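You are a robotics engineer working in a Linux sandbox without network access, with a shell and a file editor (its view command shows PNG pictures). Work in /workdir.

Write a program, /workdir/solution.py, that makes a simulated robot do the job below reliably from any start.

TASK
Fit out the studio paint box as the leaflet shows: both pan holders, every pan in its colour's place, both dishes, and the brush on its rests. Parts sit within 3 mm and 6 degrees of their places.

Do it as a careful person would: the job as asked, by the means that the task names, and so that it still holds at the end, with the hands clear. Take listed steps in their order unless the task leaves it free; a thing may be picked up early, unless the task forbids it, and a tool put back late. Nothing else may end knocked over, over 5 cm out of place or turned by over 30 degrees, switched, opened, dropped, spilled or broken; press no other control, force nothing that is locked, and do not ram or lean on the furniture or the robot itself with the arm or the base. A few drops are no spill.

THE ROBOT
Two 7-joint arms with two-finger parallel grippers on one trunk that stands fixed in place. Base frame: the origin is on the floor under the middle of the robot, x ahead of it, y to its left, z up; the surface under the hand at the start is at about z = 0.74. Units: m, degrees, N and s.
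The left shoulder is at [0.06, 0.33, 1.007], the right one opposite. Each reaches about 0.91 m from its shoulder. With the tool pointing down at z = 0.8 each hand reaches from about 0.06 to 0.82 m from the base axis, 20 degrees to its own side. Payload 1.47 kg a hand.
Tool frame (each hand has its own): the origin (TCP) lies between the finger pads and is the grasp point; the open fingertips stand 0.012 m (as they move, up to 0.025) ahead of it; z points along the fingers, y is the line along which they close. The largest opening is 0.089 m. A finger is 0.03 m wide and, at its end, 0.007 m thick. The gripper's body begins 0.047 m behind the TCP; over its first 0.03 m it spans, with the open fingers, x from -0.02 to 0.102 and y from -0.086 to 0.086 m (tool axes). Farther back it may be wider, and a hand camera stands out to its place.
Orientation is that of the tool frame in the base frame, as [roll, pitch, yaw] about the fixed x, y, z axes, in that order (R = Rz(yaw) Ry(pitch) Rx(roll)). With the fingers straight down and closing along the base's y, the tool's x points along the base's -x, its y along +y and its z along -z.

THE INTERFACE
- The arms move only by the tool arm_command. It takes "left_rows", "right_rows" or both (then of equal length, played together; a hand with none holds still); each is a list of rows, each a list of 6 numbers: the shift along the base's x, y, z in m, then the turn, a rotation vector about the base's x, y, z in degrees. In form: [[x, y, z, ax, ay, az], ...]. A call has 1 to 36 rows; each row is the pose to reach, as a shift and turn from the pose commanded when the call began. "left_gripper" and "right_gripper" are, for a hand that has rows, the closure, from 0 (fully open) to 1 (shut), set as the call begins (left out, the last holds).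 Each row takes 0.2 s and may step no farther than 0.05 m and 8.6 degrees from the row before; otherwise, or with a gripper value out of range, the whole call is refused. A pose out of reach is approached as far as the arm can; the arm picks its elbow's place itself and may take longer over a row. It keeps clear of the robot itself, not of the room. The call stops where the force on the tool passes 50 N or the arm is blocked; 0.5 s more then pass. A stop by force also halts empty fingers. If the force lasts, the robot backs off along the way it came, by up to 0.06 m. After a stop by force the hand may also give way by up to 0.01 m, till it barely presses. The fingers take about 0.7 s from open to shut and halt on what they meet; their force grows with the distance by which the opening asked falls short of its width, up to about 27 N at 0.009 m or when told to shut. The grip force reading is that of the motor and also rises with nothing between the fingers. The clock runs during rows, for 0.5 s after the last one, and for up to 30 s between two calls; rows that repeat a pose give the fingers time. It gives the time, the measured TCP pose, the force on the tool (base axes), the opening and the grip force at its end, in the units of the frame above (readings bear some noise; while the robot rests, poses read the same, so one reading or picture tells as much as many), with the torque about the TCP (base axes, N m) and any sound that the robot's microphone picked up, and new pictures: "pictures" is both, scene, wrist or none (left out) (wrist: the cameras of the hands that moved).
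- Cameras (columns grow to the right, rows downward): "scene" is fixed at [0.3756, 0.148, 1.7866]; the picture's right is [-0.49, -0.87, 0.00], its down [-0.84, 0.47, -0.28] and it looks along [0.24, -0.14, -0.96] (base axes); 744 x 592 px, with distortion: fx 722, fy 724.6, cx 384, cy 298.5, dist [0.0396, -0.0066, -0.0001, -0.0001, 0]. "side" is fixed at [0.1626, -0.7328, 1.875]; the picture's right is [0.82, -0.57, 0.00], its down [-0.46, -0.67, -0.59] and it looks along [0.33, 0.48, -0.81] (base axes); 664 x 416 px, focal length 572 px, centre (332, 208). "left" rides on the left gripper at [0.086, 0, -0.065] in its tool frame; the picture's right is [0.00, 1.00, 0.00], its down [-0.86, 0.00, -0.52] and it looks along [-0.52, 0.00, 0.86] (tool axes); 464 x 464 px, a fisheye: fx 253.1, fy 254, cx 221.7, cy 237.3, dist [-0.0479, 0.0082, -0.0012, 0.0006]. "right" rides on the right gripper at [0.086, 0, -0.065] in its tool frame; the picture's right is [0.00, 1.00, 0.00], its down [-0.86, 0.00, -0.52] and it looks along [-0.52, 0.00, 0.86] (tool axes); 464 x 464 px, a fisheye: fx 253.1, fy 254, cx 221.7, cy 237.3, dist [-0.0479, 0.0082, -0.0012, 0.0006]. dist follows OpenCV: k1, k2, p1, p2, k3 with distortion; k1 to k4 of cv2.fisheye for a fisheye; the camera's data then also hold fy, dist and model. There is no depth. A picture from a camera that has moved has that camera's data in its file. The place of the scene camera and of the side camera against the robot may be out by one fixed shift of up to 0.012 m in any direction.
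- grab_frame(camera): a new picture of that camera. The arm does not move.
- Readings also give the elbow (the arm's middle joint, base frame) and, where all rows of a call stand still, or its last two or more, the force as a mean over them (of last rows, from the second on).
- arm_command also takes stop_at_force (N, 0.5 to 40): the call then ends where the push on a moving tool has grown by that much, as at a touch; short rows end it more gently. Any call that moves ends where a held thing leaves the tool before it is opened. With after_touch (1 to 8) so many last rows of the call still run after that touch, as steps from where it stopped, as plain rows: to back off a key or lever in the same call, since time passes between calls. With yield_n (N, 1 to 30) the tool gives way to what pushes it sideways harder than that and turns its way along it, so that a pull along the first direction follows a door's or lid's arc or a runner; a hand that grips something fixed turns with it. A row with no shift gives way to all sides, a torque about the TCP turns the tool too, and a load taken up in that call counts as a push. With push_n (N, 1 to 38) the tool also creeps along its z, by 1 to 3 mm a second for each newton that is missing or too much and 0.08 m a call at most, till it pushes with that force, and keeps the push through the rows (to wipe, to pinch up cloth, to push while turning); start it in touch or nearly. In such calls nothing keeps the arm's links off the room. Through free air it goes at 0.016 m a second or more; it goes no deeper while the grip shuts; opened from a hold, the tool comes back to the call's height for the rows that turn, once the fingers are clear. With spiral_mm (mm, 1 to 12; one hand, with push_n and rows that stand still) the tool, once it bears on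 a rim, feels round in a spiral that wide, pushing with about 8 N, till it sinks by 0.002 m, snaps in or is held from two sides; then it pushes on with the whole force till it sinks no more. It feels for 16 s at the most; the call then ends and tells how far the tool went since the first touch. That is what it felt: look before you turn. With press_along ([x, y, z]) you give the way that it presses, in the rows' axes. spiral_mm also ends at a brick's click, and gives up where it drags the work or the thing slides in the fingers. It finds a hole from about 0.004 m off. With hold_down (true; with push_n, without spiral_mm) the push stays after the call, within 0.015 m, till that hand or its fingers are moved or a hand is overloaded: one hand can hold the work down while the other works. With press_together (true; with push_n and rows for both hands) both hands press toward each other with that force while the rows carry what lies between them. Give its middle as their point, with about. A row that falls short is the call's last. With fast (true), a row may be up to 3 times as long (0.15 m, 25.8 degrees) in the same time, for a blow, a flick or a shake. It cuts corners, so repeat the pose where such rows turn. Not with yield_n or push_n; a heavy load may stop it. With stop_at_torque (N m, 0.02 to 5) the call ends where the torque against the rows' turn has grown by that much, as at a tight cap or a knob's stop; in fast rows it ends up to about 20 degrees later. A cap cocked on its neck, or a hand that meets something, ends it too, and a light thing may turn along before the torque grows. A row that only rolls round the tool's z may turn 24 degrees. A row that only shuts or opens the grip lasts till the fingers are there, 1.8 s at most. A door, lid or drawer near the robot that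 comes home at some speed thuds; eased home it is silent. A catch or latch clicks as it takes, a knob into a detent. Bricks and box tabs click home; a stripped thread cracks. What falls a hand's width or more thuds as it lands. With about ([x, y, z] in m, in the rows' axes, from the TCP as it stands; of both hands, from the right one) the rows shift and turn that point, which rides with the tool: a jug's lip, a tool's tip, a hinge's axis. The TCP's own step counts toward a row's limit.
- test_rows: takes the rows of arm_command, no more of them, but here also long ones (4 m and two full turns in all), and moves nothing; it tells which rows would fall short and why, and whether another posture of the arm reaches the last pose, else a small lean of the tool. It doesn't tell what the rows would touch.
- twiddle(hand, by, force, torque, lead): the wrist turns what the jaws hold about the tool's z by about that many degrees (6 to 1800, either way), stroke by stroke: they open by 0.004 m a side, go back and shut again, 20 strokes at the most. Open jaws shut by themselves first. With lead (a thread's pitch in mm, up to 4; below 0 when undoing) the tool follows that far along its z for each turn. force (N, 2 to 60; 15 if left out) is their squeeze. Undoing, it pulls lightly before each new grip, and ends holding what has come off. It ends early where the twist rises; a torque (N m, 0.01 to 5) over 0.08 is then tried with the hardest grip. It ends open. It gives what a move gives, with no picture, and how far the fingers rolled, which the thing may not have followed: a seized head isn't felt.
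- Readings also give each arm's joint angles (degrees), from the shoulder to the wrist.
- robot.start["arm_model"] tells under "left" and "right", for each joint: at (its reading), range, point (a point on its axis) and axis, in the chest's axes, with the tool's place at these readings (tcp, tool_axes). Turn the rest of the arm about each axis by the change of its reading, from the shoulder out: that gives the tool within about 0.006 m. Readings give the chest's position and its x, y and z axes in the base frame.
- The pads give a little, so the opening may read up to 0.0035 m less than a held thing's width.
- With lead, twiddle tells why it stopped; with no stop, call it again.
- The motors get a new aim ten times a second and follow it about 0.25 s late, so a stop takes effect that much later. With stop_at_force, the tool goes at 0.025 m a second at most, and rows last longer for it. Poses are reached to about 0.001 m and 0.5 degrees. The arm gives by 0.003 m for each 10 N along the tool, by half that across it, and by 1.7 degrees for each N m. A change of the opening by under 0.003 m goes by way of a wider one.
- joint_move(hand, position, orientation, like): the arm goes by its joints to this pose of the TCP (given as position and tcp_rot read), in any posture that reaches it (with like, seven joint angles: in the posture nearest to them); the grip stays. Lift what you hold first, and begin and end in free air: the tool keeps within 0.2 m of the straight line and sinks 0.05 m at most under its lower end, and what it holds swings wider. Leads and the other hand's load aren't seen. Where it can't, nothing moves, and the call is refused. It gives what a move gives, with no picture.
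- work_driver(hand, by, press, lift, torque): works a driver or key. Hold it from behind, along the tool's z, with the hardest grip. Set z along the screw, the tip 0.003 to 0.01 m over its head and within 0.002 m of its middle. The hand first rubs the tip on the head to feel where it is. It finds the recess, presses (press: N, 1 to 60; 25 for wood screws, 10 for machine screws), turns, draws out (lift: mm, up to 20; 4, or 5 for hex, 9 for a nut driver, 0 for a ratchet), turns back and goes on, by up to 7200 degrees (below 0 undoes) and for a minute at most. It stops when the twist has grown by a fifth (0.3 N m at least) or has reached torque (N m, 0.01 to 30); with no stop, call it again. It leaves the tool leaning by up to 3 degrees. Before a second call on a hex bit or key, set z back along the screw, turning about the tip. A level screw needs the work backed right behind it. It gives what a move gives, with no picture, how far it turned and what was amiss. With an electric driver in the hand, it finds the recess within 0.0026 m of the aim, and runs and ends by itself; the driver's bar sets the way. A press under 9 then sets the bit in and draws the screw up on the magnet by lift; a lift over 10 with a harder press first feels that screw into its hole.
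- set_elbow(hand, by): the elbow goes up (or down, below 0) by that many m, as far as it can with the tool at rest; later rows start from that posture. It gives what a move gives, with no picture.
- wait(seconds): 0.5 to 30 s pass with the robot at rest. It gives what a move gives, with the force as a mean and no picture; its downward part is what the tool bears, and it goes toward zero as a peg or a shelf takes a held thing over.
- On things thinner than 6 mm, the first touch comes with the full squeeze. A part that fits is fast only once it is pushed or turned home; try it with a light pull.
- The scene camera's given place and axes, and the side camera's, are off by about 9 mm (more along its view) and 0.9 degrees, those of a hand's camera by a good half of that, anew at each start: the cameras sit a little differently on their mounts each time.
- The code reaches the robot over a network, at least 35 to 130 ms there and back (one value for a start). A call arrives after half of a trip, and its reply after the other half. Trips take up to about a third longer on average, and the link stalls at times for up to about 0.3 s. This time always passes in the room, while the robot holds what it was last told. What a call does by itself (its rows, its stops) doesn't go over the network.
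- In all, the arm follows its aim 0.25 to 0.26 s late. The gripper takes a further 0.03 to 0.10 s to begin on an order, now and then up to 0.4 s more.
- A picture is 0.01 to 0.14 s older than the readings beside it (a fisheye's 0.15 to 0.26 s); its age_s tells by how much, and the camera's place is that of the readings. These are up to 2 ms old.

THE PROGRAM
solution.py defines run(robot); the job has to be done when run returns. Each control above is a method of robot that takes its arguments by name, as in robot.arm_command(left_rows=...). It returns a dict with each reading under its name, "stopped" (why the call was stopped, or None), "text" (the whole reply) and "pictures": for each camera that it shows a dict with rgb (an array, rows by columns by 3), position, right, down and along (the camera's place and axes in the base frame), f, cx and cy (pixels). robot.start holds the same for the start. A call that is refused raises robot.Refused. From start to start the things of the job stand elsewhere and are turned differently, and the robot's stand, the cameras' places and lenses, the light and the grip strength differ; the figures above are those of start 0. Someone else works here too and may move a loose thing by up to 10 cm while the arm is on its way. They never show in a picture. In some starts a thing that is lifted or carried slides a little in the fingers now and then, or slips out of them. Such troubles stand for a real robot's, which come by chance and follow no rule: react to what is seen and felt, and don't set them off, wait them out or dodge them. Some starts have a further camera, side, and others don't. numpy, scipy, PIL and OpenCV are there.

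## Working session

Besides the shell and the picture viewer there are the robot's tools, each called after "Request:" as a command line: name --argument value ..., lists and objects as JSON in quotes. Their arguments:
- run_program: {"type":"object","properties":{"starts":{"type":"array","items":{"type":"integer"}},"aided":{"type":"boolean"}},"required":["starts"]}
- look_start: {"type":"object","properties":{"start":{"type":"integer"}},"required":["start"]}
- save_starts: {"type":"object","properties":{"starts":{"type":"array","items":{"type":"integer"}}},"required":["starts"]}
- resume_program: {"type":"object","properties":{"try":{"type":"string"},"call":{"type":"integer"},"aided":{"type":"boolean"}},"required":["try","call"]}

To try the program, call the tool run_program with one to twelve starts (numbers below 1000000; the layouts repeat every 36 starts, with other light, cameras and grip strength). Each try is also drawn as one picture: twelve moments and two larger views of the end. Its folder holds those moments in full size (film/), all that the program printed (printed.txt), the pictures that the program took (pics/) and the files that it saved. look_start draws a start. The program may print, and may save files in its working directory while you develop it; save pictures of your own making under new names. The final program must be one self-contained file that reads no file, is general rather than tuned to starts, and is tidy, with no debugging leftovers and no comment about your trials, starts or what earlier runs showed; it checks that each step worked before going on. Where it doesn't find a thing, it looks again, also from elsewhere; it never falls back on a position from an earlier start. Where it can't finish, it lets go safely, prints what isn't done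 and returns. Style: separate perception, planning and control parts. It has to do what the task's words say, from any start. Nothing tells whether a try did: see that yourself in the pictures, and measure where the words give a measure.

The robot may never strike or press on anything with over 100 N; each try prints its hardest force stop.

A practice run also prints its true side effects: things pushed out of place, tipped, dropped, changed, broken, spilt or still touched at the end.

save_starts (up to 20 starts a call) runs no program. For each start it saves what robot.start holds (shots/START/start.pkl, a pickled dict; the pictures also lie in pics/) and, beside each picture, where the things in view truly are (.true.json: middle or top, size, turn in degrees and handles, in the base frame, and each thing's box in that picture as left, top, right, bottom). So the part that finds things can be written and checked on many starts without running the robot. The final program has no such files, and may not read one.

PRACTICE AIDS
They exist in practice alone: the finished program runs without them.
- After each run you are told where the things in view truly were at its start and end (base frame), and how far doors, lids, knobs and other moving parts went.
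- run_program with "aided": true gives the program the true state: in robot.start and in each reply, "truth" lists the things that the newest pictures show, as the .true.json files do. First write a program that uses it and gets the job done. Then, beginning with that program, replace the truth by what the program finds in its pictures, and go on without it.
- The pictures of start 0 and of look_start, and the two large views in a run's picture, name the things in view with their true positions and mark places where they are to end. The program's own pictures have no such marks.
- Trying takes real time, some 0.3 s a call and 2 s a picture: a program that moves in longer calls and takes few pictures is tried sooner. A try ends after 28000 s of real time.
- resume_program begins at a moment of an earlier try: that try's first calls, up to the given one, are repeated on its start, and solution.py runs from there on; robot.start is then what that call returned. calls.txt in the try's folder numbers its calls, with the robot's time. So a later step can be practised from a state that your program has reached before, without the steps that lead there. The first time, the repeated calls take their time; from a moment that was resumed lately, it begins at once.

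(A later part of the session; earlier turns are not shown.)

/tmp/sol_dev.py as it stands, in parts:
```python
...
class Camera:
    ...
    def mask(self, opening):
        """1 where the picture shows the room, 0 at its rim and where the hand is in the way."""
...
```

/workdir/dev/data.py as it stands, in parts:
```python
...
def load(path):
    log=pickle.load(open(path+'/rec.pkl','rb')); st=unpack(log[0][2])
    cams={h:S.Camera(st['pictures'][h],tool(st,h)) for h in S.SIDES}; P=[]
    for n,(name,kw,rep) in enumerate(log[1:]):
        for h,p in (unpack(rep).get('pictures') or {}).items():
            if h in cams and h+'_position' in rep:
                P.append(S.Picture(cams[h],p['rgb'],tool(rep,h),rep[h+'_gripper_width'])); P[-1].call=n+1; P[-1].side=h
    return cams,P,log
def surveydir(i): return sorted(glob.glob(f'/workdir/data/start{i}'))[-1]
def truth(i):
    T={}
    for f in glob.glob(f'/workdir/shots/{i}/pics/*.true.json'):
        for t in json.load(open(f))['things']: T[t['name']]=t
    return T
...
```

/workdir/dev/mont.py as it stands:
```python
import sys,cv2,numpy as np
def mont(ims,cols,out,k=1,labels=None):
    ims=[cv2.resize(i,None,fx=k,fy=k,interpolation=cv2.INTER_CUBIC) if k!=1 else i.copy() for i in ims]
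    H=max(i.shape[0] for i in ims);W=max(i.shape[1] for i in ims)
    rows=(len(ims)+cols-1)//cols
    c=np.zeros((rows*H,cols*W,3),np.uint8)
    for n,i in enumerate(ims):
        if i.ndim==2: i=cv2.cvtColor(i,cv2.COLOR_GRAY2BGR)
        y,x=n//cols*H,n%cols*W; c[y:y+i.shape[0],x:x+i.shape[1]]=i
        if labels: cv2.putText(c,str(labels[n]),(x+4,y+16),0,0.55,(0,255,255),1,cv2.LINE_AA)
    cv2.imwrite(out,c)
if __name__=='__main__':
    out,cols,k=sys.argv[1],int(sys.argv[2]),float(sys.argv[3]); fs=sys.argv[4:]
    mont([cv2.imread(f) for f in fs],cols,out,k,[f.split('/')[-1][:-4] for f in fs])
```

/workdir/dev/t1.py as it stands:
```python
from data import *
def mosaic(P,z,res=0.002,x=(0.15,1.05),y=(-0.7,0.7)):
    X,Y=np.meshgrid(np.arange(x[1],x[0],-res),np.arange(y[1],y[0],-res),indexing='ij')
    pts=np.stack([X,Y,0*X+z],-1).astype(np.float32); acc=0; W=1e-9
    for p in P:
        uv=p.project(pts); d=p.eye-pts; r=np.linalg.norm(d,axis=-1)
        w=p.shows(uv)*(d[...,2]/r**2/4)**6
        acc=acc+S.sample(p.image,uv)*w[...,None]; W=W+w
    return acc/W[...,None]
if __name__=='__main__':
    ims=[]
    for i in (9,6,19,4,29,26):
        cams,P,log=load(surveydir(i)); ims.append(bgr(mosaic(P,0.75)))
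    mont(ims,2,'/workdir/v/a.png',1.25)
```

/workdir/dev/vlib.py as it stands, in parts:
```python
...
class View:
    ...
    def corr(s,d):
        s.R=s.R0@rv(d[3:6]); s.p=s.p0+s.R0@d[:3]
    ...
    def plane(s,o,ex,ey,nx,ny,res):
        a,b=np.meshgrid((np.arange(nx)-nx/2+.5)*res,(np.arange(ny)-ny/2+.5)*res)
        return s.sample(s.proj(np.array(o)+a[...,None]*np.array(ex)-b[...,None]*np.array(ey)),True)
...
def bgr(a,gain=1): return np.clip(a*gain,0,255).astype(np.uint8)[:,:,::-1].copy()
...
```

View /workdir/v/a.png

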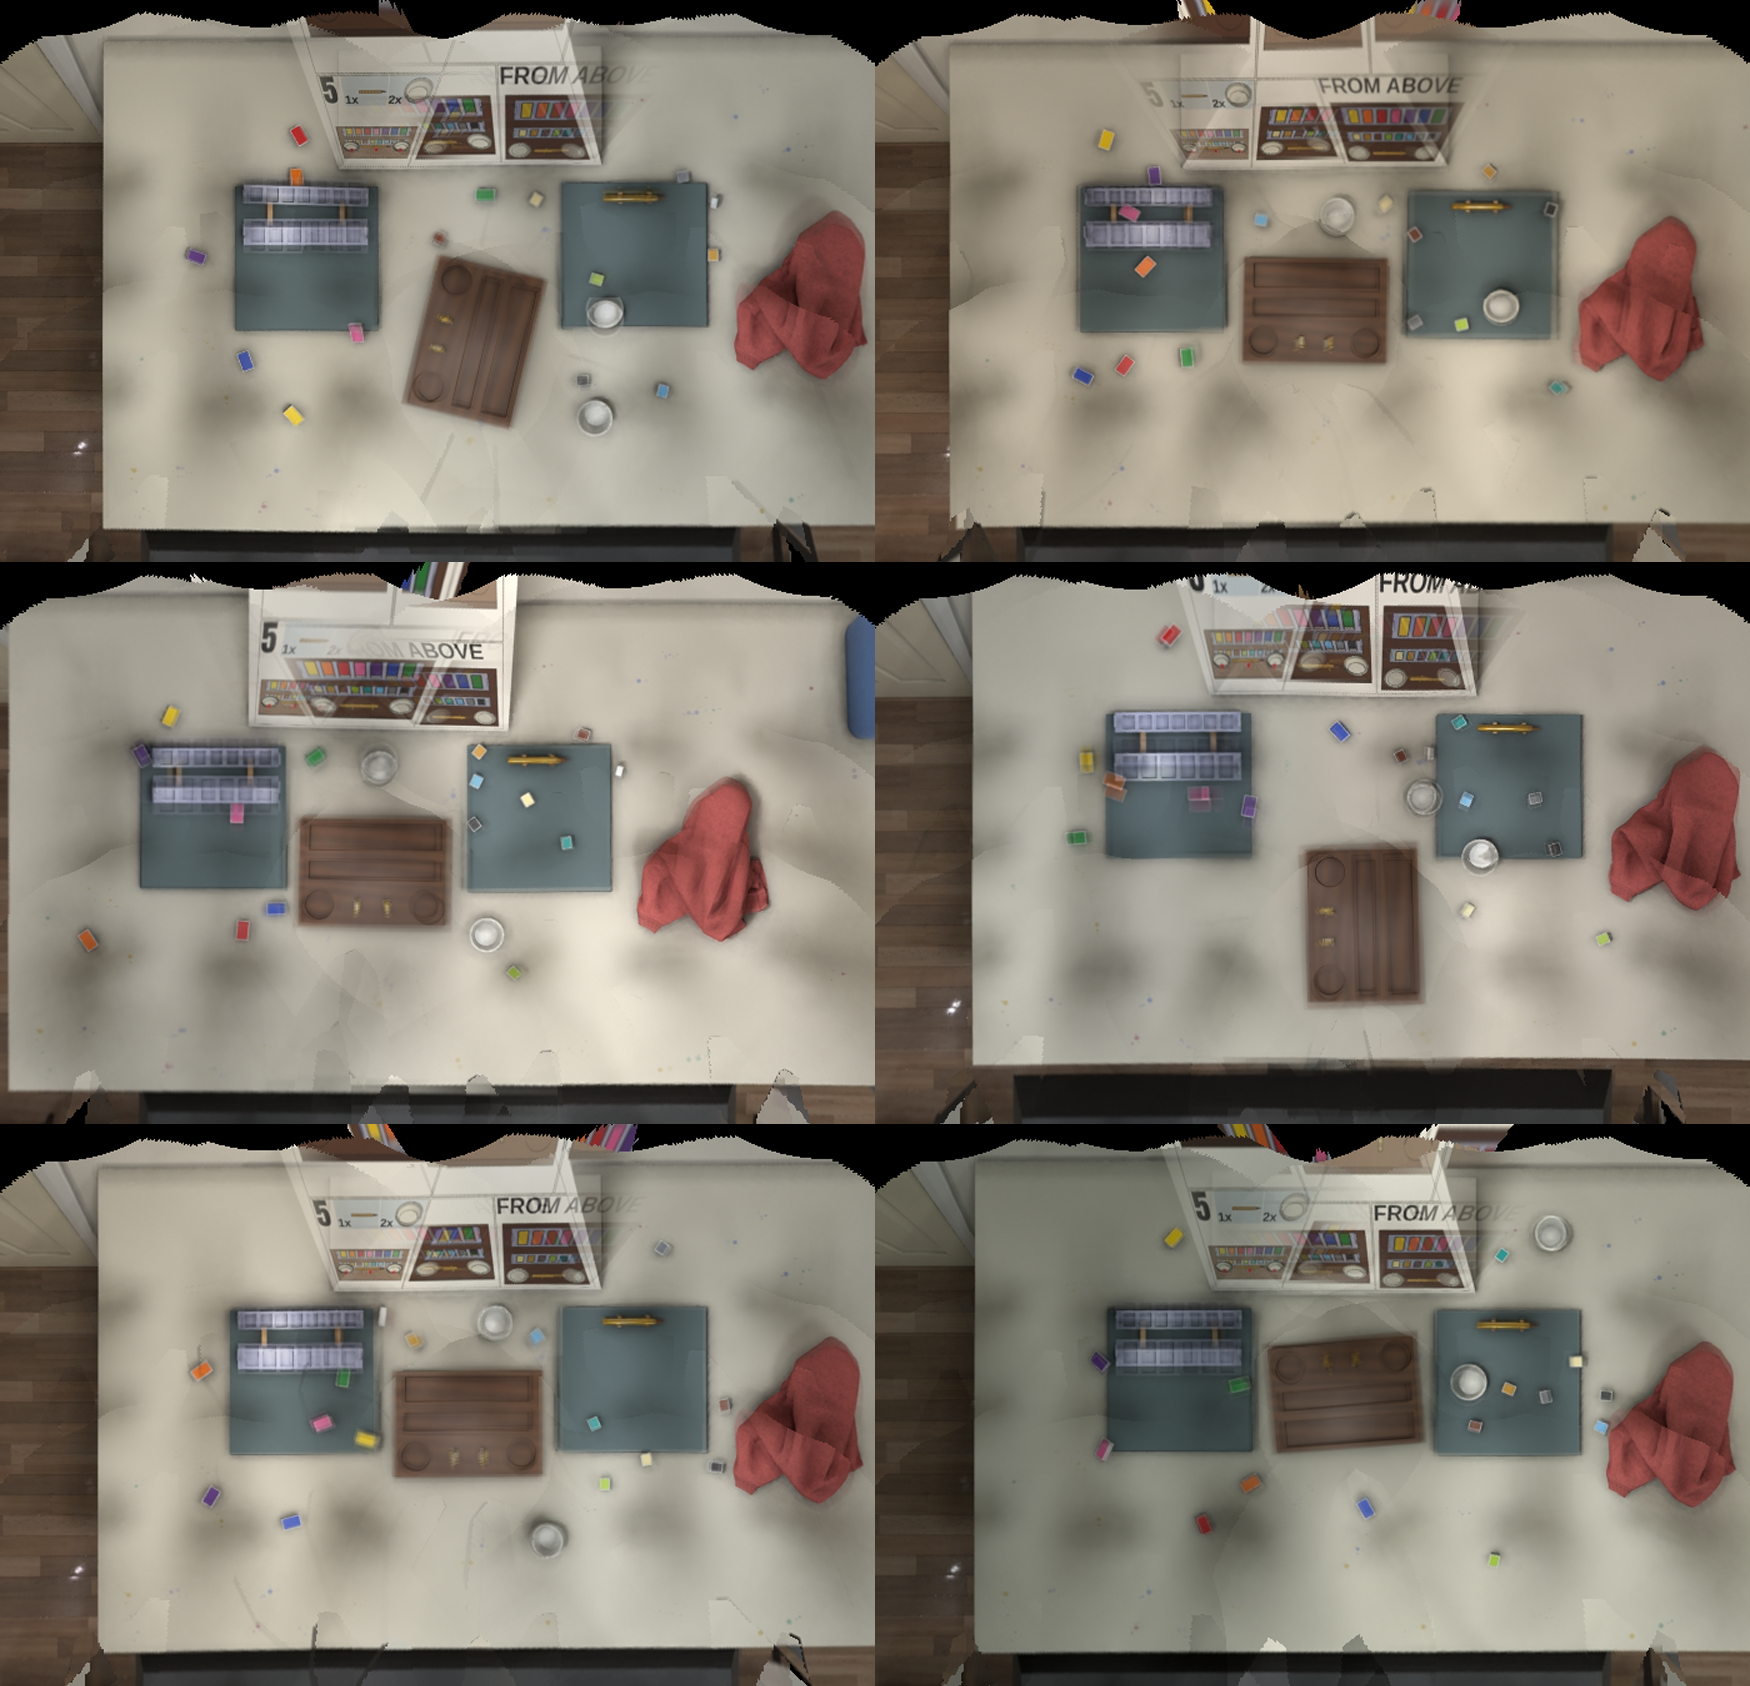

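```bash
cd /workdir/dev; cat m5.py | head -40; python3 - <<'E'
from data import *
from t1 import mosaic
for i in (9,6,26,21,0):
    cams,P,log=load(surveydir(i)); T=truth(i)
    for h,c in cams.items():
        px=np.concatenate([p.rgb[c.mask(p.opening)>0][::37] for p in P if p.camera is c]).astype(float)
        ch=px/px.sum(1,keepdims=True); br=px.sum(1)>np.median(px.sum(1))
        m=np.median(px[br],0); c.balance=(1/m).astype(np.float32); print(i,h,m,end=' | ')
    print()
    def col(x,y,z):
        m=mosaic(P,z,0.002,(x-.006,x+.006),(y-.006,y+.006)).reshape(-1,3); m=np.median(m,0); return np.round([m[1],m[0]/m[1],m[2]/m[1]],2)
    b=T['studio paint box']['centre']; h=T['full pan holder']['centre']
    print(' box',col(*b[:2],.757),'holder',col(*h[:2],.766),'mat',col(h[0]-.07,h[1]+.02,.749),'cloth',col(.55,h[1]-.262-.56,.76),'brush',col(h[0]+.059,h[1]-.5,.763),'table',col(.28,0,.74),col(.9,.4,.74))
E
```

```text
import sys; sys.path.insert(0,'/workdir/dev')
from vlib import *; from mont import mont
A=load('runs/006_start3/log.pkl','left'); B=load('runs/006_start3/log.pkl','right')
for S in (A,B):
    M=np.vstack([np.c_[v.tR,np.eye(3)] for v in S]); y=np.concatenate([v.p0-v.tp for v in S])
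    c=np.linalg.lstsq(M,y,rcond=None)[0]; print(np.round(c*1000,2),np.std(y-M@c)*1000)
    w=np.array([Rot.from_matrix(v.R0@Rot.from_euler('xyz',[-31.16,0,90],degrees=True).as_matrix().T@v.tR.T).as_rotvec() for v in S]); print(np.degrees(w.mean(0)).round(3),np.degrees(w.std(0)).round(3))
for v in A: v.corr(np.load('dev/cal6L.npy'))
for v in B: v.corr(np.load('dev/cal6R.npy'))
L=[v for v in A if v.tag.startswith('leaf')]
print([v.tag for v in L])
a,b=L[3],L[6]
def frame(x):
    t=np.radians(x[1]); ex=Rz(x[2])@np.array([0,-1,0]); ey=Rz(x[2])@np.array([np.cos(t),0,np.sin(t)]); return np.array([x[0],0,0.74]),ex,ey
def cost(x):
    o,ex,ey=frame(x); I=[cv2.GaussianBlur(v.plane(o+ey*0.07+ex*0.04,ex,ey,200,120,0.001).mean(2),(0,0),1.2) for v in (L[1],L[3],L[4],L[6])]
    I=[(i-i.mean())/i.std() for i in I]; return float(np.var(I,axis=0).mean())
from scipy.optimize import minimize
best=min(([x,t,0] for x in np.arange(0.77,0.83,0.005) for t in (55,60,65,70)),key=cost)
r=minimize(cost,best,method='Nelder-Mead',options=dict(initial_simplex=np.array(best)+np.r_[[[0,0,0]],np.diag([.003,2,1])])); print(r.x,r.fun)
o,ex,ey=frame(r.x)
im=bgr(L[0].plane(o+ey*0.15,ex,ey,760,560,0.0006))
for k in range(-200,201,50): cv2.line(im,(int(380+k/.6),0),(int(380+k/.6),8),(0,0,255)); cv2.putText(im,str(k),(int(380+k/.6),20),0,.35,(0,0,255))
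for k in range(0,301,50): cv2.line(im,(0,int(280-(k-150)/.6)),(8,int(280-(k-150)/.6)),(0,0,255)); cv2.putText(im,str(k),(10,int(280-(k-150)/.6)),0,.35,(0,0,255))
im2=bgr(L[3].plane(o+ey*0.06+ex*0.115,ex,ey,1000,750,0.00015),1.5)
cv2.imwrite('v/leaf.png',im2)
mont([im,im2],2,'v/a.png')
9 left [177. 172. 156.] | 9 right [178. 175. 162.] | 
 box [0.49 1.16 0.98] holder [0.84 0.96 1.24] mat [0.61 0.85 1.1 ] cloth [0.21 2.06 1.  ] brush [0.52 1.23 0.63] table [1.13 1.   1.  ] [0.96 1.   0.99]
6 left [169. 160. 143.] | 6 right [181. 171. 151.] | 
 box [0.49 1.17 0.97] holder [1.05 0.96 1.2 ] mat [0.48 0.88 1.08] cloth [0.39 1.94 1.02] brush [0.56 0.92 1.05] table [1.14 1.   1.  ] [0.95 1.01 0.99]
26 left [121. 122. 111.] | 26 right [176. 175. 160.] | 
 box [0.48 1.17 0.96] holder [0.9  0.95 1.25] mat [0.61 0.83 1.09] cloth [0.24 2.04 1.  ] brush [0.42 1.02 0.77] table [1.11 0.99 1.  ] [0.98 1.   0.99]
21 left [182. 169. 150.] | 21 right [191. 180. 160.] | 
 box [0.48 1.19 0.95] holder [1.04 0.96 1.21] mat [0.52 0.86 1.08] cloth [0.4  1.91 1.02] brush [0.57 0.94 1.05] table [1.13 1.   1.  ] [0.97 1.   0.99]
0 left [179. 178. 171.] | 0 right [194. 189. 179.] | 
 box [0.46 1.17 0.98] holder [0.84 0.96 1.24] mat [0.6  0.85 1.1 ] cloth [0.26 1.99 1.01] brush [0.52 1.27 0.85] table [1.09 1.   1.  ] [1.02 1.01 0.99]
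```

```bash
cd /workdir; python3 - <<'E'
import sys; sys.path.insert(0,'dev')
from vlib import *; from mont import mont
A=load('runs/006_start3/log.pkl','left'); B=load('runs/006_start3/log.pkl','right')
for v in A: v.corr(np.load('dev/cal6L.npy'))
for v in B: v.corr(np.load('dev/cal6R.npy'))
def o(V,tag,c,res,g=1.3):
    v=[v for v in V if v.tag==tag][0]; im=bgr(v.plane(c,(0,-1,0),(1,0,0),460,460,res),g)
    for k in range(-100,101,10):
        p=int(230+k*1e-3/res); cv2.line(im,(p,452),(p,460),(0,0,255)); cv2.line(im,(0,p),(8,p),(0,0,255))
    cv2.drawMarker(im,(230,230),(0,0,255),0,10); return im
ims=[o(A,'HH hover',(.709,.205,.759),.0003),o(A,'HH lift',(.709,.205,.759),.0003),o(A,'HH hover',(.709,.319,.759),.0003),o(A,'FH lift',(.709,.205,.759),.0003)]
ims+=[o(B,t,(.737,-.238,.761),.00028) for t in('brush0','brush2','brush3','brush5')]
ims+=[bgr(v.img[60:290,110:340],1.2).repeat(2,0).repeat(2,1) for v in B if v.tag in('dish0','dish2','dish3','brush1')]
mont(ims,4,'v/a.png')
E
```

```text
(no output)
```

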